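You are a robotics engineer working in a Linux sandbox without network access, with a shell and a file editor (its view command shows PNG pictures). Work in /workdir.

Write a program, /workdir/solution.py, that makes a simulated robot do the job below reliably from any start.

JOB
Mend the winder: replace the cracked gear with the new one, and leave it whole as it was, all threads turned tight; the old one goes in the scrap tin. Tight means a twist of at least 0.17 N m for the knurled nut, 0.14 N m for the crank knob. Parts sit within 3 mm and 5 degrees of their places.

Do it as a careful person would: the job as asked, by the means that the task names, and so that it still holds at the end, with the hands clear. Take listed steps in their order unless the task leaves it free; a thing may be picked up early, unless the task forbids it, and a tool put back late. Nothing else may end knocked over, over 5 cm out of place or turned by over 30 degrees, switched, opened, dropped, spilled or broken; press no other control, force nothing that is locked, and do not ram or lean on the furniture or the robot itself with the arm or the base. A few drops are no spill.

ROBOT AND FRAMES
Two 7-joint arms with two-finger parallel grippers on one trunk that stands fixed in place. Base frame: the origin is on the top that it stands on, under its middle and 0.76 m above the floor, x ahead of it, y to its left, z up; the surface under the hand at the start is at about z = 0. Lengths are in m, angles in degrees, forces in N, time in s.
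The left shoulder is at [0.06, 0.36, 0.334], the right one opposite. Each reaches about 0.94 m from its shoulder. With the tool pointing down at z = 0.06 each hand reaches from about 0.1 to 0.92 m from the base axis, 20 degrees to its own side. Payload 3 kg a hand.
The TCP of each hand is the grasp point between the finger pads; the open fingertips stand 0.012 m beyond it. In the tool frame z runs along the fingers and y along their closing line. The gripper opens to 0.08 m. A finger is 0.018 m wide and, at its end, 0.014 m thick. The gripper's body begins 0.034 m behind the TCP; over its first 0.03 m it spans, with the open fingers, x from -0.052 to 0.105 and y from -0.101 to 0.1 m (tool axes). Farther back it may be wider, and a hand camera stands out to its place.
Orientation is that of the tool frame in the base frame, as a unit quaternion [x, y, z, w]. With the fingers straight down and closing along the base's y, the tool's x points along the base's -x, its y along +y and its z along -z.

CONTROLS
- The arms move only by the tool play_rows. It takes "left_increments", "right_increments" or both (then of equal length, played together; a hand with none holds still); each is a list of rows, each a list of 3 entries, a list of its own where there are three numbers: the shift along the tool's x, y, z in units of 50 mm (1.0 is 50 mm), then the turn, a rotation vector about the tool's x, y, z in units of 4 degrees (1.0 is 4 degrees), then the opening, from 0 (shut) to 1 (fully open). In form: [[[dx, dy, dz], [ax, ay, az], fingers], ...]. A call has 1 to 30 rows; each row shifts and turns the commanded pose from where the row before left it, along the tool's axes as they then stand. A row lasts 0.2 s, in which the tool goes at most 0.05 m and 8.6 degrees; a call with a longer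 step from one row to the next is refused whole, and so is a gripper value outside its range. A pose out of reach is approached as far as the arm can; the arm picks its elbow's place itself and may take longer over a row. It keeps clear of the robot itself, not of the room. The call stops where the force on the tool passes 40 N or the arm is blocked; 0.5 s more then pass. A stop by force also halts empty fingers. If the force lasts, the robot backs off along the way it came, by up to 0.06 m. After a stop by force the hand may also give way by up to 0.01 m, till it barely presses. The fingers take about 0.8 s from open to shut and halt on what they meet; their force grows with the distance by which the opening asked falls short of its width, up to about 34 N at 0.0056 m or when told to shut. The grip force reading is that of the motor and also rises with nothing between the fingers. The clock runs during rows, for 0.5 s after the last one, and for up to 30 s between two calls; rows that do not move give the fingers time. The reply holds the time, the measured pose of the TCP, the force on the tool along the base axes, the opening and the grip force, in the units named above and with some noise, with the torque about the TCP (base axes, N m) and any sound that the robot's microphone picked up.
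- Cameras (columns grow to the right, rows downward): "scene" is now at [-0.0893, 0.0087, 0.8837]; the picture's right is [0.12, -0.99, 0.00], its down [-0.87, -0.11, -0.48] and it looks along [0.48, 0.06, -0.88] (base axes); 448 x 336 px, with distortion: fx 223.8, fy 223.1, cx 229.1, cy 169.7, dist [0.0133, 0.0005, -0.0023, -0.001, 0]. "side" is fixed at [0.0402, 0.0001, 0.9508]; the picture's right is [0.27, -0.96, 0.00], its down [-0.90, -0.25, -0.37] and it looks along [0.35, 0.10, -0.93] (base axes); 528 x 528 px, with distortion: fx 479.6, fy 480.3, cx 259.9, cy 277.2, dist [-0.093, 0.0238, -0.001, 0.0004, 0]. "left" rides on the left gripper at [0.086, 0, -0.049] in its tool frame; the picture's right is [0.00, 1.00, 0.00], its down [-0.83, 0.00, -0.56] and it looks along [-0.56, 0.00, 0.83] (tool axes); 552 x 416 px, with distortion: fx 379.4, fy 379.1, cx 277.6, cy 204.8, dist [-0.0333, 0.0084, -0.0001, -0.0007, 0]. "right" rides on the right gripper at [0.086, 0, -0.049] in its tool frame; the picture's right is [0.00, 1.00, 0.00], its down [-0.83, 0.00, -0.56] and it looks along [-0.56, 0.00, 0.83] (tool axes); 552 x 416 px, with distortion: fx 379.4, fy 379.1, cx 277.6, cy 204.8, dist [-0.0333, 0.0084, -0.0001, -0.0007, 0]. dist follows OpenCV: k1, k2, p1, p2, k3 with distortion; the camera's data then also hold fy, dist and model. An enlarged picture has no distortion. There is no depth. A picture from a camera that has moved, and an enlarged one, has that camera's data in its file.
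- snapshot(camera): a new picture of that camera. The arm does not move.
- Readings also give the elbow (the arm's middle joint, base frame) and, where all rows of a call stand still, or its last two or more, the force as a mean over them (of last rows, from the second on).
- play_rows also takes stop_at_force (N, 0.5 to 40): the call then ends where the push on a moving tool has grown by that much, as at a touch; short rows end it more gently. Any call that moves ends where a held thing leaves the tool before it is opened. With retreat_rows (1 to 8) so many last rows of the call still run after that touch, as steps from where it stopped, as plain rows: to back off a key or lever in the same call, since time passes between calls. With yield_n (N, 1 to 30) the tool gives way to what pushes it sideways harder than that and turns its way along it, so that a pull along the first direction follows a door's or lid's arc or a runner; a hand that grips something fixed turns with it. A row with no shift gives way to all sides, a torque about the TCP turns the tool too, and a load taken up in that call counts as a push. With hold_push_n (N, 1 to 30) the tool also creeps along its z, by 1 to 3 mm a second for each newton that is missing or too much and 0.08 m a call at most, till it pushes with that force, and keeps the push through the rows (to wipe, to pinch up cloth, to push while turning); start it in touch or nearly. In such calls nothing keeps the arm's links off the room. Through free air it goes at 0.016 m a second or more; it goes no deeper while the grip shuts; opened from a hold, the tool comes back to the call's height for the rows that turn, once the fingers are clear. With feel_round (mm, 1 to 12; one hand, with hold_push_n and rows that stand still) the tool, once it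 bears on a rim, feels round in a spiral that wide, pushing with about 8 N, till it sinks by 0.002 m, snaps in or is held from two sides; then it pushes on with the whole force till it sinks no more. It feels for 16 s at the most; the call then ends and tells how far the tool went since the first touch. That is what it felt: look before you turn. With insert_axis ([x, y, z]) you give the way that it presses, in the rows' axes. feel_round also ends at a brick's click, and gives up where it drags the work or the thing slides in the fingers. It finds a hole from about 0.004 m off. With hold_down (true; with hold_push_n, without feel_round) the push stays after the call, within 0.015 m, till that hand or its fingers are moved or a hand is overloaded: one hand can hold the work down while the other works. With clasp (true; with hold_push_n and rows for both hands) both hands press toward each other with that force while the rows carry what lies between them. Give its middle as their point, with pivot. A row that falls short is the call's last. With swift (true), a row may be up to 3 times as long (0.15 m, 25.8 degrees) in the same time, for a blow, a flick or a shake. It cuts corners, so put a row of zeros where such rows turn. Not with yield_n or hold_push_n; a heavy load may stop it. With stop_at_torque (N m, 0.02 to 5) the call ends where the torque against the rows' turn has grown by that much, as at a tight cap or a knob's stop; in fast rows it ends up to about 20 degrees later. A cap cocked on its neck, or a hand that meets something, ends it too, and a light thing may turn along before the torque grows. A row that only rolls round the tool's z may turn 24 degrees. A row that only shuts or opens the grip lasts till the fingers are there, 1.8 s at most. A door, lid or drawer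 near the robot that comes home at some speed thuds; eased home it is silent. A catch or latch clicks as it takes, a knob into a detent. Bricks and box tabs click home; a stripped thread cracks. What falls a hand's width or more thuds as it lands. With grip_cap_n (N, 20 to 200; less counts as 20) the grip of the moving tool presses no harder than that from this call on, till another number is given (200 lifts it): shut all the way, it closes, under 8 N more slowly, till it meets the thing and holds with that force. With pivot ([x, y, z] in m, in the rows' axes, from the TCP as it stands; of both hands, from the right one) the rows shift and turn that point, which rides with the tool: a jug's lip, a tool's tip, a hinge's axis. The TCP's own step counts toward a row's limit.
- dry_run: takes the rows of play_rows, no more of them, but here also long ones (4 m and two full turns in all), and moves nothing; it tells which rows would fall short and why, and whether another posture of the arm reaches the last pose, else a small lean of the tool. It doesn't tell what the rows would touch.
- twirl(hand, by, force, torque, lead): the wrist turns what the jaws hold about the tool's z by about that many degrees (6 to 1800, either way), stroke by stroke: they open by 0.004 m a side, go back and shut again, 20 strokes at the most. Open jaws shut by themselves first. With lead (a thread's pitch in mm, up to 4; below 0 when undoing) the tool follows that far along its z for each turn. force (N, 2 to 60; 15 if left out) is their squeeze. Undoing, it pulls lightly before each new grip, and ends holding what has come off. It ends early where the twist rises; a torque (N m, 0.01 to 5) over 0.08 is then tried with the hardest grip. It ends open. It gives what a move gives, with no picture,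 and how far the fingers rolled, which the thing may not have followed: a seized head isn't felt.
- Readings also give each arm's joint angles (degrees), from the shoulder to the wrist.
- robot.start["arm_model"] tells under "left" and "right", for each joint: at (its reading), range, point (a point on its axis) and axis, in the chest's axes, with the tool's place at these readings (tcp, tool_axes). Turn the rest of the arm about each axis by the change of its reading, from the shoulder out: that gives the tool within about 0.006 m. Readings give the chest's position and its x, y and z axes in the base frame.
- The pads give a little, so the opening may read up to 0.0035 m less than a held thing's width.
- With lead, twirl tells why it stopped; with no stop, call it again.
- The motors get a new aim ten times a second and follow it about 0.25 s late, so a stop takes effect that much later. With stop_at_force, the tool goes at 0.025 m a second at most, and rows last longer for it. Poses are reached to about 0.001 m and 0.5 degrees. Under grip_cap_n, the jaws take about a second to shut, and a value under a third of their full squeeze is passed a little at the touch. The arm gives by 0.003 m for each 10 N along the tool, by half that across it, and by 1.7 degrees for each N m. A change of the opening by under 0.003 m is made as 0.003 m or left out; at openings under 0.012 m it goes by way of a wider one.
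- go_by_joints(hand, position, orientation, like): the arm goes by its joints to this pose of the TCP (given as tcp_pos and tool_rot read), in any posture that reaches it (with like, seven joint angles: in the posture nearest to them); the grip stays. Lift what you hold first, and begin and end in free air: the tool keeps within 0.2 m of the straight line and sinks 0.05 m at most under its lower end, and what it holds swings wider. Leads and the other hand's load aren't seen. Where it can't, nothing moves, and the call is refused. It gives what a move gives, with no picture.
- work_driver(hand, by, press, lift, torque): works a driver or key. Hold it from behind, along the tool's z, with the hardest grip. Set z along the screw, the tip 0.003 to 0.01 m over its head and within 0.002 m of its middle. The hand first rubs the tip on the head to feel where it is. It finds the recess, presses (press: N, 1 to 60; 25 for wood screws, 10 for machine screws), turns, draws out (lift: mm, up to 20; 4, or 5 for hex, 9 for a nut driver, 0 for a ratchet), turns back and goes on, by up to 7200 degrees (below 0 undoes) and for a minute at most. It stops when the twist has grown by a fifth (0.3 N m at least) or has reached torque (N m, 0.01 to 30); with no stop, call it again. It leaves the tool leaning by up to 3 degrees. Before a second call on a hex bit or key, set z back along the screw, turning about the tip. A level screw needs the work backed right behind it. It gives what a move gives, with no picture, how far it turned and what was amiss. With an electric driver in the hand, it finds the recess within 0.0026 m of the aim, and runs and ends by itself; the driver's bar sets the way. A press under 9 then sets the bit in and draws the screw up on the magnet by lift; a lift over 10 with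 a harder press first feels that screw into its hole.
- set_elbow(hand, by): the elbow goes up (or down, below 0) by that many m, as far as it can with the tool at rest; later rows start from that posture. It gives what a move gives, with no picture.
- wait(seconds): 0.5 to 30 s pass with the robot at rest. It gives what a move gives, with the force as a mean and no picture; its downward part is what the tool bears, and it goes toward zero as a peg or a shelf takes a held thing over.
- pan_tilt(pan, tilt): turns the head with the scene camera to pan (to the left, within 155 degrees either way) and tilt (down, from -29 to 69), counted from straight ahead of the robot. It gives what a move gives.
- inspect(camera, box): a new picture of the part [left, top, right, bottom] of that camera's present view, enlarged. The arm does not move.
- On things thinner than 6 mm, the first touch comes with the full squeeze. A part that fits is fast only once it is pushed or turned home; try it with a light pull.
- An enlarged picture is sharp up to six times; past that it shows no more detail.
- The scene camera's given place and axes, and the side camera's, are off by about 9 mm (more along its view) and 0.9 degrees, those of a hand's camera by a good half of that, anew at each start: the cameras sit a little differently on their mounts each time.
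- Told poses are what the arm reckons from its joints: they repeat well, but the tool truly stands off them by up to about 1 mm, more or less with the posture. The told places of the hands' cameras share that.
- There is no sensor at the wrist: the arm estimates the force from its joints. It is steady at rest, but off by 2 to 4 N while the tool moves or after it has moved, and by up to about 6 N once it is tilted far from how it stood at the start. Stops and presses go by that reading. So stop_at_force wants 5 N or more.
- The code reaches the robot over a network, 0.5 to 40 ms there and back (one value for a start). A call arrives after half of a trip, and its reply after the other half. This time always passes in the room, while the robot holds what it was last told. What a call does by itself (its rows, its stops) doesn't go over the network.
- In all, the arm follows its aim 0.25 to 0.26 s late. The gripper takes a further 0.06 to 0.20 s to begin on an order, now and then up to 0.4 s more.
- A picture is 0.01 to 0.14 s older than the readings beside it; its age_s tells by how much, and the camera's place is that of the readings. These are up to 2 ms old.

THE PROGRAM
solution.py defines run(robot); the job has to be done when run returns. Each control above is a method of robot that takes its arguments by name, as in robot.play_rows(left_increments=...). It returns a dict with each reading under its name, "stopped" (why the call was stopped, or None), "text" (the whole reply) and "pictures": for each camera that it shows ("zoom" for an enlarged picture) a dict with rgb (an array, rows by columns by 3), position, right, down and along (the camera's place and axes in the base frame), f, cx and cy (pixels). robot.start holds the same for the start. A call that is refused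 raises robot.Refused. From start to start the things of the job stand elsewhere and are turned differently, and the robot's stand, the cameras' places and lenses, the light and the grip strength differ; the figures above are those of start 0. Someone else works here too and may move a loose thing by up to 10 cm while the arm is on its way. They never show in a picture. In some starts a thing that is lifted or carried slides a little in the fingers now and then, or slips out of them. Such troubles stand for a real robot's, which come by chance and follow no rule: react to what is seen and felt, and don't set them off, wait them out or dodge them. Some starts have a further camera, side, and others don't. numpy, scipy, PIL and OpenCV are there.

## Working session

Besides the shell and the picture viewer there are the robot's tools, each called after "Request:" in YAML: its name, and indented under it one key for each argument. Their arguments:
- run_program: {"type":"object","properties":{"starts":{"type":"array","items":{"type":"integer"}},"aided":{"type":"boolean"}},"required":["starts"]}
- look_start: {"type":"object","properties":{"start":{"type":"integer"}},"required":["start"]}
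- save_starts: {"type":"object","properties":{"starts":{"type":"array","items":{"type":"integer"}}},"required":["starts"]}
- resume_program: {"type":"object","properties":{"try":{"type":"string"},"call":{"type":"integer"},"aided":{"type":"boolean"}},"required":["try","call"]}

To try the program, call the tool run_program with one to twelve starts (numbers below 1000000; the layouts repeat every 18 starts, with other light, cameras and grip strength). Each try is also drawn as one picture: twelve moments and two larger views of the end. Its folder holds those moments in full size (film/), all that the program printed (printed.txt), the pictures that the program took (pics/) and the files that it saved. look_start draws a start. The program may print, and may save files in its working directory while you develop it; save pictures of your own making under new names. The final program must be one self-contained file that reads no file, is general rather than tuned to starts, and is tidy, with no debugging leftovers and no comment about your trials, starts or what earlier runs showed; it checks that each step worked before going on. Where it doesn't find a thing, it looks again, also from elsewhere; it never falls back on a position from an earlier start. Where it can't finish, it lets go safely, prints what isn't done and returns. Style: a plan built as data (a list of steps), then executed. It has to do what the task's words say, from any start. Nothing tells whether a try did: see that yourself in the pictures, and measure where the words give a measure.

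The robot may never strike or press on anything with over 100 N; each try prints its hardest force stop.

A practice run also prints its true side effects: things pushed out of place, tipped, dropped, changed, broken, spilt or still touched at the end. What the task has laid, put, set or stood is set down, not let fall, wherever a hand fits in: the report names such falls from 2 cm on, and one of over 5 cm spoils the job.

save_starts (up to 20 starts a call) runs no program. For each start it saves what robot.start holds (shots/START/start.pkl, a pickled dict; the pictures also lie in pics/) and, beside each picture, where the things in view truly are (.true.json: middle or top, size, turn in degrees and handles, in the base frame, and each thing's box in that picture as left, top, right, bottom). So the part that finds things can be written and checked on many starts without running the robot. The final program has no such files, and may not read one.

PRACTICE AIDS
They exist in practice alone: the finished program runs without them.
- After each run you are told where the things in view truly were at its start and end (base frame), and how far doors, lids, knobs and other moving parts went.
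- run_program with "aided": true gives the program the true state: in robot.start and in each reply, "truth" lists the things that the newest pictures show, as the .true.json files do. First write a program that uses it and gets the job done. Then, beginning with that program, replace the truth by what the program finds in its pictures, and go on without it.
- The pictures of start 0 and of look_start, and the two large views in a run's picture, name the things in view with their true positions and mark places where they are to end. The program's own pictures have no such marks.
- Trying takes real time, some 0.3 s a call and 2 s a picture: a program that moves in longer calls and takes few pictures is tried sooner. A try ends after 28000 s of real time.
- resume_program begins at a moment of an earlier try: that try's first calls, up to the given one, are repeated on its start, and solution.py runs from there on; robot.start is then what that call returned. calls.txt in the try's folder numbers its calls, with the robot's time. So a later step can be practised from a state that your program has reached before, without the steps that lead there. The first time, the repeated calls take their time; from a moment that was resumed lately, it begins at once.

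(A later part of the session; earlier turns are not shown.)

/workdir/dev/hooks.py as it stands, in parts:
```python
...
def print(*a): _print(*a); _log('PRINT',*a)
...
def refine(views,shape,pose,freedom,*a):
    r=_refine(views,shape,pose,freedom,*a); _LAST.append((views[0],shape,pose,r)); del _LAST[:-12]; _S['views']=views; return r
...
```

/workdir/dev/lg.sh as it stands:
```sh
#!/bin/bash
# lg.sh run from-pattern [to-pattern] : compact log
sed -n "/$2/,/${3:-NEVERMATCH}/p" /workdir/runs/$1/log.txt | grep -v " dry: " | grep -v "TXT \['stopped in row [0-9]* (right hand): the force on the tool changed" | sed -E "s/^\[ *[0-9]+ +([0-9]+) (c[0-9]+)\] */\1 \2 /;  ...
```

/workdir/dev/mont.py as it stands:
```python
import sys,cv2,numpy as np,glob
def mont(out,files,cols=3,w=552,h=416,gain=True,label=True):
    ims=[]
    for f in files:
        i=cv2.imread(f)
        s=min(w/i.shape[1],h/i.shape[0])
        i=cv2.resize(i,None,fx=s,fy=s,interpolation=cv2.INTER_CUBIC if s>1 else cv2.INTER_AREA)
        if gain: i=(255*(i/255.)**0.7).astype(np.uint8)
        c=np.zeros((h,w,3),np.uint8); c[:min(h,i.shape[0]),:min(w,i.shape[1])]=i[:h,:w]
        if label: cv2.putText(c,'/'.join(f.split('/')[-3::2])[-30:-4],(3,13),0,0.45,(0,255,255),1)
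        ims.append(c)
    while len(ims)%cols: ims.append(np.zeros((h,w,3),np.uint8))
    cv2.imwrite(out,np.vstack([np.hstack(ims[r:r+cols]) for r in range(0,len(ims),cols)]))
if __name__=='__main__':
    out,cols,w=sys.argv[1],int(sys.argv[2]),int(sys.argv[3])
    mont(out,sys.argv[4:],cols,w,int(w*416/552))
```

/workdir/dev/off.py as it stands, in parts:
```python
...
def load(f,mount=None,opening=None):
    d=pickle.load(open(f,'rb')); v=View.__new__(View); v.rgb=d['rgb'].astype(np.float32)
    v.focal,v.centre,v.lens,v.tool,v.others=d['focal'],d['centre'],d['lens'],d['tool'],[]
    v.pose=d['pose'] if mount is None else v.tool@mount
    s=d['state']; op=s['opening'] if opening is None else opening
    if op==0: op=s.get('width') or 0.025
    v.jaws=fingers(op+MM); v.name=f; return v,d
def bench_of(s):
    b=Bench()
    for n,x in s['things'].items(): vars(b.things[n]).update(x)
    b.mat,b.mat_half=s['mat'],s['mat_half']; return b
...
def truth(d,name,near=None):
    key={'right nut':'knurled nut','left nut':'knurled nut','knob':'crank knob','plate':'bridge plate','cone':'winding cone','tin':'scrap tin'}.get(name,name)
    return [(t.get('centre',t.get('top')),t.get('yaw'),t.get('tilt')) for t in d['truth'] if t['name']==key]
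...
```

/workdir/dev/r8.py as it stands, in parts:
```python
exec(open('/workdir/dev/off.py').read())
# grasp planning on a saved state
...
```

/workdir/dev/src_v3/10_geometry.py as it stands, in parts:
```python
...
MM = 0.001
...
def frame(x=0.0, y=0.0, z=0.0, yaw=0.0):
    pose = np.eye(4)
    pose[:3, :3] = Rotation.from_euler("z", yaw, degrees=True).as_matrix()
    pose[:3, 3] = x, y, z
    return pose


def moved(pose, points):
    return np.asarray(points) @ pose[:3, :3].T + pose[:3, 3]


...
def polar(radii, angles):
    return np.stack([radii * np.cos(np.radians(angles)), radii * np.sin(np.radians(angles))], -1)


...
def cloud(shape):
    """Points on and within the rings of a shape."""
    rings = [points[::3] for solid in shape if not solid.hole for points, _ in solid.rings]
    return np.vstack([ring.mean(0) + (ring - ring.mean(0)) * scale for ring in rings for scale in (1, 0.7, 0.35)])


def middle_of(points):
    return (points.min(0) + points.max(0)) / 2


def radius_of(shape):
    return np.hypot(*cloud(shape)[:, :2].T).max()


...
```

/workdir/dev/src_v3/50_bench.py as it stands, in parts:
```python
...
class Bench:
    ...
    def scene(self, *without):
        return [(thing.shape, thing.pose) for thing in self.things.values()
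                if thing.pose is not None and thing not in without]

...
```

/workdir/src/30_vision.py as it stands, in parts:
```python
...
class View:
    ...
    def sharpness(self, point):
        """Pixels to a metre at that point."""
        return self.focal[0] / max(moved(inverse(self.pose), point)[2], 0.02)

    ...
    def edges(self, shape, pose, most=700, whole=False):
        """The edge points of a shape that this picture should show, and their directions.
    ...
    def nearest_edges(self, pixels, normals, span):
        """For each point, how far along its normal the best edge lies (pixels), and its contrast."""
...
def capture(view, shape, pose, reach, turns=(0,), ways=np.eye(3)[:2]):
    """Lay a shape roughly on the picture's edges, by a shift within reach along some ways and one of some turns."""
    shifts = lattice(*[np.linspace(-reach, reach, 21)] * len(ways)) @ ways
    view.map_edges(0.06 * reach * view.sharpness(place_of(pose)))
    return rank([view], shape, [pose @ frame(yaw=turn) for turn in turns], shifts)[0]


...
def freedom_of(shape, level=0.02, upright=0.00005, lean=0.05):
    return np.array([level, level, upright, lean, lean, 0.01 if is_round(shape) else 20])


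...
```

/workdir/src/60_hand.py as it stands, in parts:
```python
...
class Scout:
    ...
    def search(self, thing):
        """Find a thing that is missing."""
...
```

```bash
cd /workdir && W=230 dev/lg.sh 023_start8 "DROPPED" | head -22; echo; W=230 dev/lg.sh 023_start6 "DROPPED" | grep -v " play " | head -22
```

```text
73 c51 DROPPED cone row 11 of 16 at [436.1 245.1 131.1 19.7 -0.]
73 c51 PRINT take off cone: dropped on purpose
75 c52 play 3 at [435.9 245.1 130.8 19.7 -0.] e [-0.2 0. -0.3 0. 0.] F [-1.3 -1. 0.6] Mz -0.06 op 0.0 27.8 J [68. -12. 33.]
78 c53 play 13 sf15 at [435.1 245.2 190.4 19.7 -0.] e [-1. 0.1 -0.7 0. 0.] F [-0.2 0.6 -0.1] Mz -0.14 op 0.0082 0.1 J [68. -13. 34.]
80 c55 play 5 at [435.6 245.7 163.1 0. 0.1] e [-0. 0.7 -0.1 0. 0.1] F [-0.8 -0.5 -0.8] Mz -0.02 op 0.0792 0.1 J [72. -18. 51.]
84 c58 play 19 at [435.6 244.8 247.9 105.1 -0.] e [-0. -0.2 -0.6 0.1 -0.] F [0.2 0.6 -0.7] Mz -0.11 op 0.0792 0.1 J [59. -1. -48.]
88 c61 play 17 at [436. 245.1 238.3 210. -0.1] e [0.4 0.1 -0.2 0. -0.1] F [-0.9 0.7 1.3] Mz -0.09 op 0.0792 0.1 J [46. 15. -147.]
88 c62 016_out2_cone OK [(41, 0.9), (41, 0.9), (96, 0.25), (16, 0.25)] [432.7 237.6 23.1] y-7.0 l41.7 mid [428. 214.24 55.9] U TRUE [0.42, 0.209, 0.058] y-62.0 t42 [-0.015, 0.131]
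88 c63 ROUND cone [412.5 194.9 76.1 64.7 0.] w37.0 left 0
107 c65 play 30 at [412.2 194.7 136.1 64.8 -0.2] e [-0.3 -0.2 0. 0.1 -0.2] F [-1.4 -1. 0.] Mz -0.03 op 0.0483 0.0 J [62. -4. -9.]
107 c66 017_cone OK sup [0.91] [432.5 237.5 23.2] y-6.8 l41.5 d [-0.1 -0. 0.3] y-0.0 l0.3 base d [0. 0. 0.] y-0.0 TRUE [0.42, 0.209, 0.058] y-62.0 t42 [-0.015, 0.131]
107 c67 ROUND cone [412.7 194.8 76.4 65.1 0.] w37.0 left 0
112 c68 play 16 sf8 at [413.1 194.8 76. 65.3 -0.1] e [0.4 0. -0.4 0.3 -0.1] F [0.1 1.8 0.7] Mz 0.06 op 0.0483 0.0 J [61. -3. -10.]
113 c69 play 1 cap200 at [413.1 194.7 76. 65.3 -0.1] e [0.4 -0.1 -0.4 0.3 -0.1] F [0.1 1.9 0.8] Mz 0.05 op 0.0354 39.1 J [61. -4. -10.]
113 c70 018_hand_cone sup 0.93 shift [-0.01 -0.42 -1.61] turn [0.26 -0.35 0.19] TRUE [0.42, 0.209, 0.058] y-62.0 t42 [-0.015, 0.131]
114 c71 play 4 sf15 at [412.8 194.4 92.5 65.3 -0.1] e [0.1 -0.4 0.1 0.3 -0.1] F [0.1 -0.3 -0.9] Mz -0.11 op 0.0354 39.3 J [61. -3. -10.]
124 c117 play 34 at [443.4 261.1 107.9 199.6 41.4] e [0.1 -0.1 -0.2 -0.2 -0.] F [0.4 -0.4 -0.8] Mz -0.02 op 0.0354 39.0 J [65. -7. -75.]
124 c118 019_hand_cone sup 0.96 shift [0.01 0.06 0.12] turn [0.02 -0.01 -0.] TRUE [0.443, 0.261, 0.084] y64.0 t1 [0.036, 0.132]
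124 c118 firm cone
126 c119 play 12 sf6 at [442.8 261.8 93.3 199.7 41.3] e [-0.4 0.6 19.2 -0.1 -0.2] F [0.8 -0.1 -1.3] Mz -0.03 op 0.0354 39.8 J [66. -9. -74.]
127 c120 play 9 sf6 at [442.9 260.9 93.5 200. 41.3] e [-0.3 -0.3 19.4 0.1 -0.2] F [1.2 1.8 0.8] Mz -0.15 op 0.0354 38.9 J [66. -9. -74.]
127 c120 PRINT take off cone: something lies where the cone should go

73 c51 DROPPED cone row 8 of 16 at [485.7 294.4 195.7 19.8 -0.3]
73 c51 PRINT take off cone: dropped on purpose
88 c62 016_out2_cone NOT SEEN [(99, 0.42), (34, 0.29), (22, 0.29), (29, 0.28)] [564.4 283.1 54.6] y-13.6 l99.0 mid [517.15 282.95 51.97] U TRUE [0.244, 0.35, 0.034] y-65.0 t101 [-0.031, 0.098]
105 c65 017_scan_cone [('[570. 228. 49.7] y-25.7 l107.0', 0.29), ('[560.3 261.3 49.7] y-11.0 l107.0', 0.27), ('[547.7 135.2 49.7] y3.7 l107.0', 0.23), ('[193. 341.8 49.7] y-158.0 l107.0', 0.19)] TRUE [0.244, 0.35, 0.034] y-65.0 t1
139 c75 018_out2_cone NOT SEEN [(81, 0.4), (87, 0.37), (20, 0.3), (58, 0.27)] [574.6 244. 16.8] y-160.7 l81.8 mid [527.31 243.88 19.2] U TRUE [0.244, 0.35, 0.034] y-65.0 t101 [-0.031, 0.098]
162 c84 019_out2_cone NOT SEEN [(92, 0.43), (84, 0.42), (38, 0.28), (59, 0.27)] [571.3 268.9 28.3] y-36.7 l92.9 mid [523.56 268.79 27.5] U TRUE [0.244, 0.35, 0.034] y-65.0 t101 [-0.031, 0.098]
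179 c94 020_scan_cone [('[552.2 22.7 49.7] y-3.7 l107.0', 0.28), ('[552.2 1.9 49.7] y3.7 l107.0', 0.28), ('[552.2 116. 49.7] y-3.7 l107.0', 0.25), ('[560.3 172.4 49.7] y-11.0 l107.0', 0.17)] TRUE [0.244, 0.35, 0.034] y-65.0 t101 [
214 c104 021_out2_cone NOT SEEN [(127, 0.5), (94, 0.44), (35, 0.3), (25, 0.26)] [550.9 17.3 52.1] y-2.7 l127.2 mid [514.51 17.2 28.51] U TRUE [0.244, 0.35, 0.034] y-65.0 t101 [-0.031, 0.098]
236 c113 022_out2_cone NOT SEEN [(94, 0.45), (94, 0.43), (36, 0.29), (13, 0.27)] [572. 10.5 40.2] y-8.2 l94.9 mid [524.38 10.36 38.83] U TRUE [0.244, 0.35, 0.034] y-65.0 t101 [-0.031, 0.098]
252 c116 023_scan_cone [('[552.2 -39.5 49.7] y-3.7 l107.0', 0.29), ('[537.6 -237.7 41.7] y-84.5 l107.0', 0.27), ('[560.3 -5.3 49.7] y-11.0 l107.0', 0.22), ('[541.2 -38.5 13.1] y-171.4 l30.0', 0.18)] TRUE [0.244, 0.35, 0.034] y-65.
286 c126 024_out2_cone NOT SEEN [(95, 0.48), (127, 0.45), (18, 0.25), (49, 0.23)] [572.2 -14.1 43.9] y-4.4 l95.0 mid [524.64 -14.24 42.46] U TRUE [0.244, 0.35, 0.034] y-65.0 t101 [-0.031, 0.098]
310 c135 025_out2_cone NOT SEEN [(16, 0.19), (100, 0.18), (100, 0.18), (24, 0.17)] [506.8 -195.7 -8.7] y-0.1 l16.9 mid [511.6 -196.19 37.06] U TRUE [0.244, 0.35, 0.034] y-65.0 t101 [-0.031, 0.098]
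326 c138 026_scan_cone [('[561.1 250.2 49.7] y-25.7 l107.0', 0.25), ('[569.2 252.4 49.7] y-11.0 l107.0', 0.25), ('[529. 128.4 41.7] y-106.5 l107.0', 0.21), ('[532.2 84.5 49.7] y18.4 l107.0', 0.18)] TRUE [0.244, 0.35, 0.034] y-65.0
356 c147 027_out2_cone NOT SEEN [(83, 0.42), (122, 0.35), (20, 0.33), (50, 0.3)] [573.5 257.4 11.5] y-161.0 l83.7 mid [525.97 257.23 13.26] U TRUE [0.244, 0.35, 0.034] y-65.0 t101 [-0.031, 0.098]
378 c156 028_out2_cone NOT SEEN [(82, 0.41), (82, 0.4), (34, 0.3), (71, 0.3)] [575.8 255.5 26.4] y-165.9 l82.7 mid [528.36 255.38 28.48] U TRUE [0.244, 0.35, 0.034] y-65.0 t101 [-0.031, 0.098]
393 c166 029_scan_cone [('[538.1 199.1 49.7] y-11.0 l107.0', 0.25), ('[542. 155.6 41.7] y84.5 l107.0', 0.23), ('[534.4 33. 49.7] y3.7 l107.0', 0.22), ('[538.8 1.9 49.7] y3.7 l107.0', 0.22)] TRUE [0.244, 0.35, 0.034] y-65.0 t101 [-
420 c175 030_out2_cone NOT SEEN [(97, 0.47), (127, 0.46), (43, 0.29), (32, 0.27)] [568.5 243.3 36.2] y-10.7 l97.6 mid [521.1 243.21 34.04] U TRUE [0.244, 0.35, 0.034] y-65.0 t101 [-0.031, 0.098]
442 c184 031_out2_cone NOT SEEN [(108, 0.45), (100, 0.27), (21, 0.24), (26, 0.21)] [561.3 100.3 46.2] y3.7 l108.8 mid [515.97 100.23 39.56] U TRUE [0.244, 0.35, 0.034] y-65.0 t101 [-0.031, 0.098]
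457 c187 032_scan_cone [('[581.1 -19.9 41.7] y-18.4 l107.0', 0.25), ('[534.4 10.8 49.7] y3.7 l107.0', 0.24), ('[487.9 -253.6 5.1] y-34.3 l30.0', 0.22), ('[511. -272.1 -2.] y0.0', 0.16)] TRUE [0.244, 0.35, 0.034] y-65.0 t101 [-0.03
482 c196 033_out2_cone NOT SEEN [(109, 0.45), (77, 0.3), (23, 0.27), (20, 0.24)] [563.8 -10. 40.] y-3.3 l109.7 mid [518.71 -10.16 32.6] U TRUE [0.244, 0.35, 0.034] y-65.0 t101 [-0.031, 0.098]
505 c205 034_out2_cone NOT SEEN [(129, 0.53), (129, 0.52), (29, 0.33), (39, 0.3)] [523.9 13.8 72.8] y3.4 l129.2 mid [489.02 13.69 47.52] U TRUE [0.244, 0.35, 0.034] y-65.0 t101 [-0.031, 0.098]
523 c208 035_scan_cone [('[256.2 351.4 49.7] y91.8 l107.0', 0.21), ('[242.5 356.4 13.1] y68.6 l30.0', 0.19), ('[237.7 357.5 13.1] y-25.7 l30.0', 0.18), ('[270.5 321.4 49.7] y-55.1 l107.0', 0.18)] TRUE [0.244, 0.35, 0.034] y-65.0 t
```

```bash
cd /workdir && W=215 dev/lg.sh 023_start2 "STEP 9" "STEP 10" | grep -v " play " | tail -9; W=200 dev/lg.sh 023_start2 "STEP 14" | grep -v " play " | head -6; for s in 4 7; do echo "-- $s"; W=215 dev/lg.sh 023_start$s "STEP 13" | grep -v " play " | head -12|tail -8; done; for s in 9 10 11; do echo "-- $s"; W=215 dev/lg.sh 023_start$s "DROPPED" | grep -v " play " | grep -B7 -A1 -m1 "cannot get"; done
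```

```text
270 c131 030_left_nut OK sup [0.74, 1.0] [354.8 262.1 55.5] y0.1 d [0.2 -0.2 0.1] y-0.1 base d [-0. -0.3 -0.1] y-0.1 TRUE [0.355, 0.262, 0.062] y-90.0 t0 [0.056, 0.068]
349 c160 031_hand_left_nut sup 0.97 shift [0.13 -0.34 -1.1] turn [-0.14 0.15 0.02] TRUE [0.354, 0.261, 0.071] y-61.0 t0 [0.065, 0.077]
354 c165 TXT ['heard: thud']
354 c165 DROPPED left nut row 7 of 16 at [477.8 127.5 125. 2.1 -11.8]
354 c165 PRINT take off left nut: dropped on purpose
370 c176 032_out2_left_nut NOT SEEN [(71, 0.61), (33, 0.59), (32, 0.58)] [493. 122.5 8.6] y-12.4 l71.8 mid [498.52 121.38 10.44] U TRUE [0.424, 0.182, 0.014] y-125.0 t180 [0.008, 0.02]
382 c179 033_scan_left_nut [('[425. 180.6 7.2] y0.0', 0.29), ('[425.8 192.5 19.7] y-99.3 l90.0', 0.24), ('[410.4 -112.3 23.] y173.8 l90.0', 0.21), ('[477.2 -86.9 19.7] y-99.3 l90.0', 0.2)] TRUE [0.424, 0.182, 0.014]
418 c188 034_out2_left_nut OK [(0, 0.94), (0, 0.94), (56, 0.5)] [423.9 181.6 7.3] y-0.0 l0.3 mid [423.92 181.66 13.22] S TRUE [0.424, 0.182, 0.014] y-125.0 t180 [0.008, 0.02]
418 c188 === STEP 10 take off plate
717 c322 === STEP 14 put on left nut
722 c325 063_left_stud OK sup [0.78, 1.0] [354.2 262.1 45.2] y0.2 d [0.1 0.4 -0.1] y0.0 base d [0.3 0.1 -0.1] y0.0
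722 c325 ROUND left nut None
722 c325 PRINT put on left nut: the hand cannot get at the left nut
736 c335 064_out2_left_nut OK [(0, 0.94), (0, 0.93), (46, 0.44)] [424.2 181.8 7.4] y0.0 l0.2 mid [424.17 181.82 13.35] S TRUE [0.424, 0.182, 0.014] y-125.0 t180 [0.008, 0.02]
752 c339 065_left_stud OK sup [0.82, 0.96] [354.1 262.1 45.1] y0.1 d [-0.1 -0. -0.1] y-0.1 base d [-0.1 0. -0.1] y-0.1
-- 4
1046 c469 078_plate OK sup [0.98] [202.6 179.3 8.6] y0.2 d [0.4 -0.3 0.] y-0.1 base d [-0. -0. 0.] y-0.0 TRUE [0.202, 0.179, 0.013] y-90.0 t0 [0.008, 0.018]
1051 c471 TXT ['stops so far: 2']
1052 c472 TXT ['stops so far: 2']
1052 c473 079_hand_plate sup 1.00 shift [0.21 0.53 0.02] turn [0.05 0.29 -0.01] TRUE [0.202, 0.18, 0.013] y-90.0 t0 [0.008, 0.018]
1054 c474 TXT ['stops so far: 2']
1056 c476 TXT ['stops so far: 2']
1056 c476 DROPPED plate row 5 of 10 at [304.6 180.5 99.4 89.8 0.2]
1056 c476 PRINT put on plate: dropped on purpose
-- 7
570 c283 DROPPED plate row 6 of 9 at [306.1 129. 98.1 91.9 -0.]
570 c283 PRINT put on plate: dropped on purpose
588 c294 056_out2_plate OK [(0, 0.86), (0, 0.86), (19, 0.44)] [271. 127.6 33.9] y-0.7 l0.4 mid [270.94 127.65 38.93] U TRUE [0.271, 0.128, 0.039] y-91.0 t0 [0.034, 0.044]
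588 c295 ROUND plate [270.7 112.6 43.3 89.3 0.] w36.0 left 0
609 c298 057_plate OK sup [0.98] [271.3 127.4 34.5] y-0.6 l0.2 d [0.3 -0.3 0.5] y0.1 l0.2 base d [-0. 0. 0.] y-0.0 TRUE [0.271, 0.128, 0.039] y-91.0 t0 [0.034, 0.044]
609 c299 ROUND plate [271.1 112.4 43.3 89.4 0.] w36.0 left 0
614 c302 058_hand_plate sup 1.00 shift [0.1 0.05 -0.68] turn [-0.34 0.27 -0.16] TRUE [0.271, 0.128, 0.039] y-90.0 t0 [0.034, 0.044]
618 c307 059_hand_plate sup 0.99 shift [-0.02 -0.04 -0.12] turn [-0.12 -0.25 0.01] TRUE [0.205, 0.055, 0.043] y-88.0 t0 [0.038, 0.048]
-- 9
72 c51 DROPPED cone row 13 of 16 at [484.6 294.9 110.6 19.8 0.1]
72 c51 PRINT take off cone: dropped on purpose
88 c62 016_out2_cone NOT SEEN [(127, 0.46), (22, 0.34), (28, 0.32), (61, 0.26)] [534.2 283.7 67.5] y0.2 l127.2 mid [497.82 283.74 43.89] U TRUE [0.495, 0.182, 0.038] y53.0 t107 [-0.023, 0.099]
105 c65 017_scan_cone [('[493.7 225.1 52.3] y91.8 l107.0', 0.4), ('[487.4 185.7 52.3] y3.7 l107.0', 0.29), ('[583.9 202.6 44.3] y-11.0 l107.0', 0.27), ('[523.8 179.8 15.7] y-128.6 l30.0', 0.25)] TRUE [0.495, 0.182, 
138 c75 018_out2_cone OK [(107, 0.8), (107, 0.8), (31, 0.26), (31, 0.2)] [490.9 225.5 53.1] y91.9 l107.2 mid [492.25 179.97 47.93] U TRUE [0.495, 0.182, 0.038] y53.0 t107 [-0.023, 0.099]
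138 c75 ROUND cone None
138 c75 PRINT take off cone: the hand cannot get at the cone
163 c84 019_out2_cone OK [(107, 0.76), (107, 0.76), (27, 0.26), (9, 0.2)] [490.9 225.4 52.6] y91.9 l107.1 mid [492.32 179.82 47.58] U TRUE [0.495, 0.182, 0.038] y53.0 t107 [-0.023, 0.099]
-- 10
290 c132 029_hand_crank sup 0.97 shift [-0.09 0.25 0.26] turn [0.36 0.9 0.05] TRUE [0.355, 0.105, 0.08] y-88.0 t3 [0.054, 0.106]
295 c136 DROPPED crank row 10 of 39 at [398.4 114.5 102.1 161.4 -1.3]
295 c136 PRINT take off crank: dropped on purpose
310 c147 030_out2_crank NOT SEEN [(78, 0.39), (23, 0.28), (20, 0.28), (79, 0.24)] [415.5 132.2 43.6] y-107.6 l79.0 mid [390.43 152.24 34.22] U TRUE [0.449, 0.07, 0.02] y-157.0 t117 [-0.01, 0.05]
335 c150 031_scan_crank [('[470.5 95.1 24.9] y-77.1 l87.0', 0.21), ('[467.5 84.1 24.9] y-77.1 l87.0', 0.18), ('[388.9 231.2 40.5] y0.0 l87.0', 0.18), ('[389. 190.5 40.5] y180.0 l87.0', 0.17)] TRUE [0.449, 0.07, 0.02
354 c159 032_out2_crank OK [(117, 0.9), (104, 0.45), (88, 0.39), (65, 0.3)] [464.4 99.8 28.9] y127.9 l117.0 mid [445.45 72.06 25.82] U TRUE [0.449, 0.07, 0.02] y-157.0 t117 [-0.01, 0.05]
354 c159 ROUND crank None
354 c159 PRINT take off crank: the hand cannot get at the crank
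388 c169 033_out2_crank OK [(117, 0.9), (117, 0.9), (86, 0.38), (62, 0.32)] [464.3 99.8 28.7] y128.0 l117.1 mid [445.3 72.09 25.61] U TRUE [0.449, 0.07, 0.02] y-157.0 t117 [-0.01, 0.05]
-- 11
403 c178 ROUND right nut [348.3 -49.8 24.6 236.1 48.] w13.8 left 90
415 c181 034_right_nut OK sup [0.73] [355.4 -51.7 20.8] y124.1 l83.8 d [0.5 -2.5 0.5] y-0.0 l0.3 base d [0. 0. 0.] y-0.0 TRUE [0.497, -0.079, 0.012] y-2.0 t90 [-0.003, 0.027]
415 c182 ROUND right nut [346. -52.4 20.4 236.3 12.] w13.5 left 90
418 c185 035_right_nut OK sup [0.74] [354.6 -53.6 20.8] y124.8 l83.6 d [-0.2 2.1 -0.4] y-0.0 l0.3 base d [0. 0. 0.] y-0.0 TRUE [0.497, -0.079, 0.012] y-2.0 t90 [-0.003, 0.027]
418 c186 ROUND right nut [348.4 -49.5 24.6 236.2 48.] w13.5 left 90
421 c189 036_right_nut OK sup [0.74] [355.7 -51.1 20.9] y125.5 l83.3 d [0. -2.8 0.5] y-0.0 l0.3 base d [0. 0. 0.] y-0.0 TRUE [0.497, -0.079, 0.012] y-2.0 t90 [-0.003, 0.027]
421 c190 ROUND right nut [346.2 -51.8 20.6 236. 12.] w13.8 left 90
421 c190 PRINT take off right nut: the hand cannot get at the right nut
450 c203 037_out2_right_nut OK [(44, 0.75), (133, 0.73), (58, 0.73)] [327.6 -62.7 24.6] y-10.2 l45.0 mid [324.66 -65.54 28.78] U TRUE [0.497, -0.079, 0.012] y-2.0 t90 [-0.003, 0.027]
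```

```bash
cd /workdir && f() { ls runs/023_start$1/*_out$3_$2.jpg | tail -1; }; python3 dev/mont.py /tmp/m.png 3 500 $(f 4 plate 0) $(f 7 plate 0) $(f 9 cone 0) $(f 10 crank 0) $(f 11 right_nut 0) runs/023_start5/043_new_gear.jpg
```

```text
(no output)
```

View /tmp/m.png

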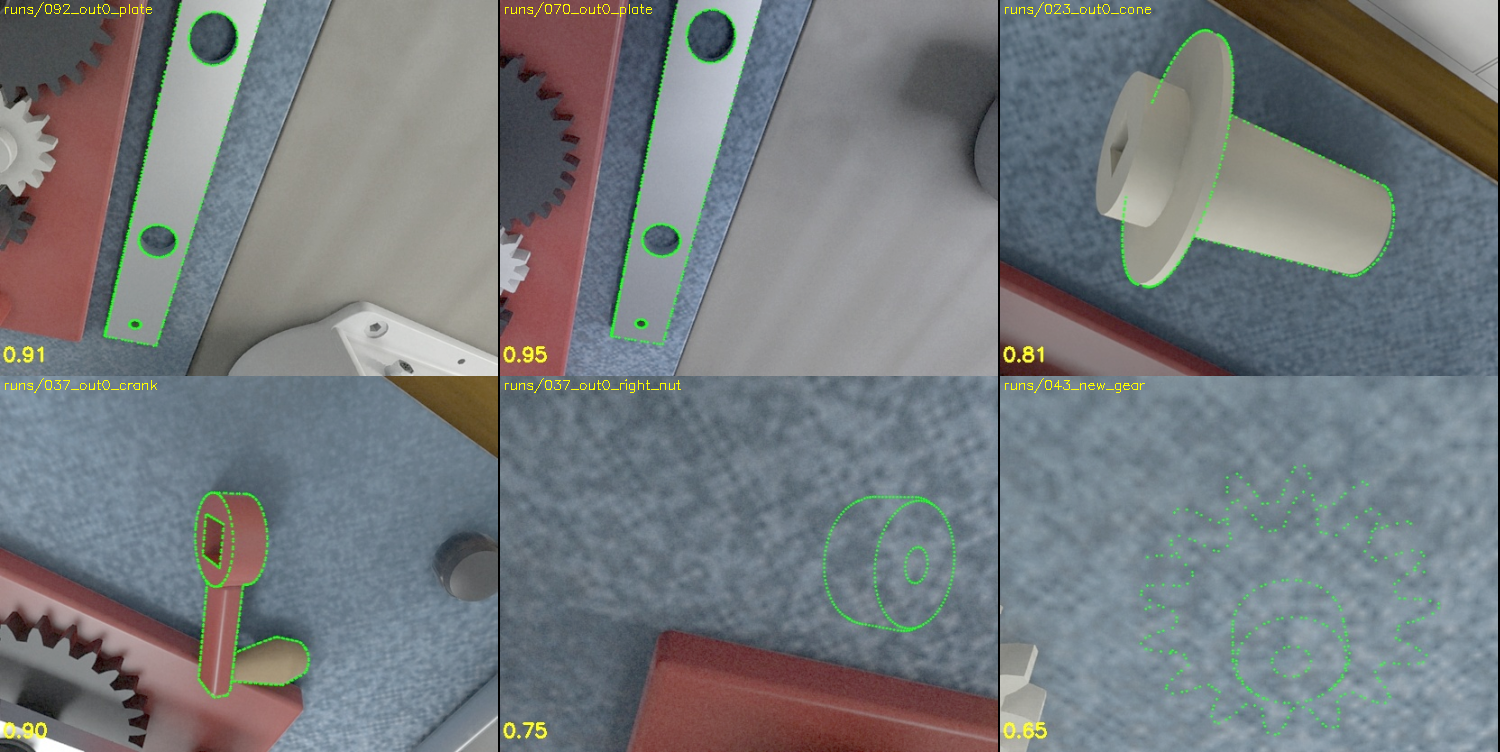

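```bash
cd /workdir && cat > dev/r9.py <<'EOF'
exec(open('/workdir/dev/off.py').read())
import re,collections
rng=np.random.default_rng(int(sys.argv[1]))
def stats(v,shape,pose):
    points,ways=v.edges(shape,pose)
    if len(points)<15: return None
    pixels,normals=v.normals(pose,points,ways); scale=v.sharpness(moved(pose,points.mean(0)))
    off,con=v.nearest_edges(pixels,normals,max(0.4*MM*scale,1.5)); near=np.abs(off)<max(0.3*MM*scale,0.8)
    out=[np.mean((con>2.5)&near)]
    # texture: contrast found at the same points, displaced
    alt=np.array([v.nearest_edges(pixels+normals*d*MM*scale,normals,max(0.4*MM*scale,1.5))[1] for d in (-3,-2,2,3)])
    side=np.maximum(alt[:2].mean(0),alt[2:].mean(0)); both=np.median(alt,0)
    out+=[np.mean((con>np.maximum(2.5,1.5*both))&near),np.mean((con>np.maximum(2.5,2*np.median(alt)))&near),np.mean((con>np.maximum(2.5,1.5*np.percentile(alt,60)))&near),np.mean((con>2.5+np.median(alt))&near),np.mean((con>2.5+both)&near)]
    return out
rows=[]
fs=[f for f in sorted(glob.glob('/workdir/runs/02[23]_start*/[0-9]*.pkl')) if not re.search('_(hand|scan|cal|out\d?)[_.]',f)]
fs=fs[int(sys.argv[1])::6]
for f in fs:
    name=f.split('/')[-1][4:-4].replace('_',' ')
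    if name=='base': continue
    v,d=load(f); b=bench_of(d['state']); t=b.things[name]; v.others=b.scene(t); pose,sup=d['fits'][-1][1]
    tr=truth(d,name); mid=middle_of(moved(pose,cloud(t.shape)))
    good=sup>0.62 and (not tr or min(np.linalg.norm(np.array(x[0])[:2]-mid[:2]) for x in tr)<0.012)
    s=stats(v,t.shape,pose)
    if s: rows.append((f,name,'T' if good else 'F',s))
    if good and not t.mounted and name not in('tin','plate'):
        for k in range(2):
            p=frame(*polar(rng.uniform(0.6,1.0)*(radius_of(t.shape)+0.02),rng.uniform(0,360)),0)@pose
            p=refine([v],t.shape,capture(v,t.shape,p,0.004),freedom_of(t.shape))[0]; s=stats(v,t.shape,p)
            if s: rows.append((f,name,'R',s))
pickle.dump(rows,open('/tmp/st%s.pkl'%sys.argv[1],'wb'))
EOF
time (python3 dev/r9.py 0 & python3 dev/r9.py 3; wait); cat > /tmp/s.py <<'EOF'
import pickle,glob,numpy as np
np.set_printoptions(precision=2,suppress=True,linewidth=200)
rows=[r for f in glob.glob('/tmp/st?.pkl') for r in pickle.load(open(f,'rb'))]
for n in sorted(set(r[1] for r in rows)):
    o='%-13s'%n
    for k in 'TFR':
        a=np.array([r[3] for r in rows if r[1]==n and r[2]==k])
        if len(a): o+=' %s%d %s'%(k,len(a),a.min(0) if k=='T' else a.max(0))
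    print(o)
EOF
python3 /tmp/s.py
```

```text
cone          T14 [0.86 0.85 0.86 0.86 0.83 0.8 ] R10 [0.44 0.22 0.13 0.18 0.13 0.1 ]
cracked gear  T9 [0.85 0.84 0.84 0.85 0.81 0.8 ] R8 [0.33 0.23 0.2  0.22 0.15 0.14]
crank         T14 [0.89 0.85 0.87 0.88 0.86 0.83] R10 [0.67 0.38 0.22 0.27 0.22 0.23]
crank pin     T3 [0.89 0.77 0.85 0.84 0.84 0.8 ]
idler pin     T5 [0.89 0.82 0.75 0.77 0.7  0.74]
knob          T15 [0.81 0.73 0.7  0.74 0.62 0.62] R12 [0.59 0.3  0.15 0.24 0.16 0.15]
large gear    T2 [0.84 0.8  0.79 0.81 0.76 0.75]
left nut      T13 [0.91 0.89 0.86 0.9  0.83 0.83] R8 [0.46 0.26 0.17 0.23 0.12 0.12]
left stud     T6 [0.96 0.65 0.88 0.75 0.9  0.67]
new gear      T11 [0.92 0.91 0.91 0.91 0.9  0.89] F4 [0.74 0.37 0.31 0.34 0.32 0.29] R18 [0.71 0.36 0.32 0.36 0.28 0.25]
plate         T13 [0.93 0.88 0.93 0.93 0.92 0.87]
right nut     T19 [0.94 0.94 0.91 0.93 0.88 0.85] F4 [0.77 0.67 0.68 0.68 0.65 0.61] R22 [0.74 0.7  0.66 0.68 0.65 0.63]
right stud    T1 [1.   0.94 1.   1.   1.   0.96]
small gear    T1 [0.77 0.66 0.6  0.68 0.54 0.53]
tin           T10 [0.54 0.45 0.46 0.47 0.48 0.46]/workdir/dev/r9.py:16: SyntaxWarning: invalid escape sequence '\d'
  fs=[f for f in sorted(glob.glob('/workdir/runs/02[23]_start*/[0-9]*.pkl')) if not re.search('_(hand|scan|cal|out\d?)[_.]',f)]
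/workdir/dev/r9.py:16: SyntaxWarning: invalid escape sequence '\d'
  fs=[f for f in sorted(glob.glob('/workdir/runs/02[23]_start*/[0-9]*.pkl')) if not re.search('_(hand|scan|cal|out\d?)[_.]',f)]

real	0m22.007s
user	0m37.763s
sys	0m0.657s
```

```bash
cd /workdir && sed -i "s/re.search('_(hand/re.search(r'_(hand/" dev/r9.py && (python3 dev/r9.py 1 & python3 dev/r9.py 2; wait; python3 dev/r9.py 4 & python3 dev/r9.py 5; wait); python3 /tmp/s.py; cat >> /tmp/s.py <<'EOF'
print()
for r in rows:
    if (r[2]=='T' and r[3][2]<0.66) or (r[2]!='T' and r[3][2]>0.36): print(r[0][14:],r[2],np.array(r[3]))
EOF
python3 /tmp/s.py | sed -n '/^$/,$p'
```

```text
cone          T43 [0.8  0.76 0.78 0.78 0.75 0.75] R38 [0.51 0.28 0.2  0.22 0.16 0.12]
cracked gear  T26 [0.83 0.8  0.79 0.81 0.77 0.75] R30 [0.54 0.29 0.24 0.26 0.22 0.21]
crank         T44 [0.89 0.85 0.87 0.87 0.83 0.81] R34 [0.73 0.38 0.22 0.27 0.36 0.3 ]
crank pin     T7 [0.89 0.75 0.85 0.83 0.84 0.79]
idler pin     T15 [0.87 0.82 0.75 0.77 0.7  0.74]
knob          T46 [0.81 0.73 0.6  0.68 0.61 0.58] R36 [0.71 0.38 0.3  0.35 0.28 0.29]
large gear    T5 [0.78 0.76 0.78 0.78 0.71 0.7 ]
left nut      T46 [0.89 0.89 0.86 0.89 0.83 0.83] R34 [0.48 0.27 0.17 0.24 0.14 0.14]
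left stud     T14 [0.94 0.65 0.88 0.75 0.9  0.67]
new gear      T36 [0.91 0.9  0.9  0.9  0.89 0.88] F10 [0.75 0.4  0.32 0.34 0.33 0.3 ] R54 [0.71 0.36 0.32 0.36 0.28 0.25]
plate         T41 [0.8  0.78 0.79 0.8  0.79 0.78]
right nut     T53 [0.69 0.64 0.65 0.65 0.65 0.63] F10 [0.77 0.67 0.68 0.68 0.65 0.61] R52 [0.74 0.7  0.66 0.68 0.65 0.63]
right stud    T9 [1.   0.88 0.98 0.98 0.98 0.9 ]
small gear    T5 [0.73 0.66 0.6  0.68 0.54 0.53]
tin           T29 [0.34 0.2  0.18 0.19 0.22 0.18]

023_start1/011_tin.pkl T [0.64 0.59 0.61 0.62 0.61 0.58]
023_start9/011_tin.pkl T [0.76 0.61 0.53 0.53 0.59 0.6 ]
023_start1/039_tin.pkl T [0.42 0.35 0.33 0.34 0.33 0.32]
023_start5/011_tin.pkl T [0.73 0.54 0.52 0.53 0.58 0.57]
022_start0/066_right_nut.pkl F [0.71 0.67 0.68 0.68 0.65 0.61]
022_start7/039_tin.pkl T [0.54 0.45 0.46 0.47 0.48 0.46]
023_start3/096_small_gear.pkl T [0.77 0.66 0.6  0.68 0.54 0.53]
023_start5/028_right_nut.pkl R [0.74 0.7  0.66 0.68 0.65 0.63]
022_start14/011_tin.pkl T [0.37 0.2  0.18 0.19 0.22 0.18]
023_start3/043_tin.pkl T [0.67 0.58 0.58 0.6  0.62 0.6 ]
023_start5/037_tin.pkl T [0.8  0.68 0.66 0.69 0.72 0.69]
023_start7/011_tin.pkl T [0.58 0.54 0.54 0.55 0.56 0.54]
023_start8/011_tin.pkl T [0.49 0.46 0.49 0.49 0.49 0.46]
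022_start0/067_right_nut.pkl F [0.56 0.52 0.48 0.49 0.47 0.47]
023_start11/021_knob.pkl T [0.92 0.73 0.6  0.68 0.63 0.64]
023_start6/011_tin.pkl T [0.34 0.27 0.3  0.3  0.3  0.27]
022_start0/069_right_nut.pkl T [0.69 0.64 0.65 0.65 0.65 0.63]
023_start3/011_tin.pkl T [0.72 0.55 0.63 0.64 0.67 0.59]
023_start7/043_tin.pkl T [0.51 0.41 0.39 0.42 0.43 0.41]
```

```bash
cd /workdir && python3 - <<'EOF'
import pickle,numpy as np
np.set_printoptions(precision=3,suppress=True)
s=pickle.load(open('shots/0/start.pkl','rb')); m=s['arm_model']['right']
print(m.keys() if isinstance(m,dict) else type(m))
for k,v in m.items():
    if k=='joints':
        for j in v: print(j)
    else: print(k,v)
EOF
ls runs/023_start8/film | head -20; W=200 dev/lg.sh 023_start8 "STEP 5" | grep -A3 "should go" | sed -n 1,12p
```

```text
dict_keys(['at', 'range', 'point', 'axis', 'slides', 'tcp', 'tool_axes'])
at [26.26, 16.85, 5.32, 93.43, -1.64, 69.77, 31.88]
range [[-164.0, 164.0], [-99.0, 99.0], [-164.0, 164.0], [6.0, 174.0], [-164.0, 164.0], [-33.0, 179.0], [-209.0, 119.0]]
point [[0.06, -0.36, 0.0], [0.06, -0.36, 0.0], [0.1422, -0.3195, 0.3025], [0.2093, -0.2778, 0.2787], [0.5406, -0.0743, 0.2234], [0.5406, -0.0743, 0.2234], [0.6153, -0.0277, 0.1165]]
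axis [[0.0, 0.0, 1.0], [-0.4424, 0.8968, 0.0], [0.26, 0.1283, 0.9571], [-0.52, 0.8537, 0.0269], [0.7966, 0.4961, -0.3454], [-0.5287, 0.8488, 0.0], [0.0004, 0.0002, -1.0]]
slides [False, False, False, False, False, False, False]
tcp [0.6154, -0.0277, 0.0165]
tool_axes [[-1.0, -0.0007, -0.0004], [-0.0007, 1.0, 0.0002], [0.0004, 0.0002, -1.0]]
00_0s.png
01_16s.png
02_30s.png
03_52s.png
04_67s.png
05_80s.png
06_101s.png
07_114s.png
08_130s.png
09_153s.png
10_172s.png
11_187s.png
127 c120 PRINT take off cone: something lies where the cone should go
128 c121 play 3 at [442.8 260.9 93.4 200. 41.3] e [-0.1 0. -0.1 0. 0.] F [1.2 1.8 0.8] Mz -0.15 op 0.0354 38.7 J [66. -9. -74.]
130 c122 play 4 sf15 at [443.7 260.7 109.7 199.9 41.7] e [0.8 -0.2 0.1 -0.1 0.4] F [1.7 3.1 -2.9] Mz -0.25 op 0.0354 39.0 J [66. -8. -76.]
133 c167 play 4 at [443.8 261.3 107.5 199.9 41.8] e [0.5 0.1 -0.7 0.1 0.3] F [-0.9 0.6 -1.8] Mz -0.03 op 0.0354 38.9 J [66. -8. -75.]
--
136 c170 PRINT take off cone: something lies where the cone should go
138 c171 play 3 at [443.8 261.2 93.7 199.8 41.6] e [0.8 0.2 -0.3 0. 0.4] F [1.2 2.5 0.4] Mz -0.25 op 0.0354 39.3 J [66. -9. -73.]
139 c172 play 4 sf15 at [443.6 261.5 109.2 199.9 41.8] e [0.7 0.5 -0.8 0.1 0.6] F [1.8 1.9 -2.3] Mz -0.11 op 0.0354 38.6 J [66. -8. -75.]
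142 c217 play 4 at [443.7 261.3 108. 199.8 41.3] e [0.4 0.1 -0.1 -0.1 -0.1] F [-0.9 1. -1.8] Mz -0.24 op 0.0354 39.0 J [66. -7. -76.]
--
146 c220 PRINT take off cone: something lies where the cone should go
147 c221 play 3 at [443.5 260.9 93.2 199.8 41.4] e [1.1 -0.1 -0.5 -0.2 0.1] F [2. 1.3 0.5] Mz -0.12 op 0.0354 39.0 J [66. -8. -73.]
```

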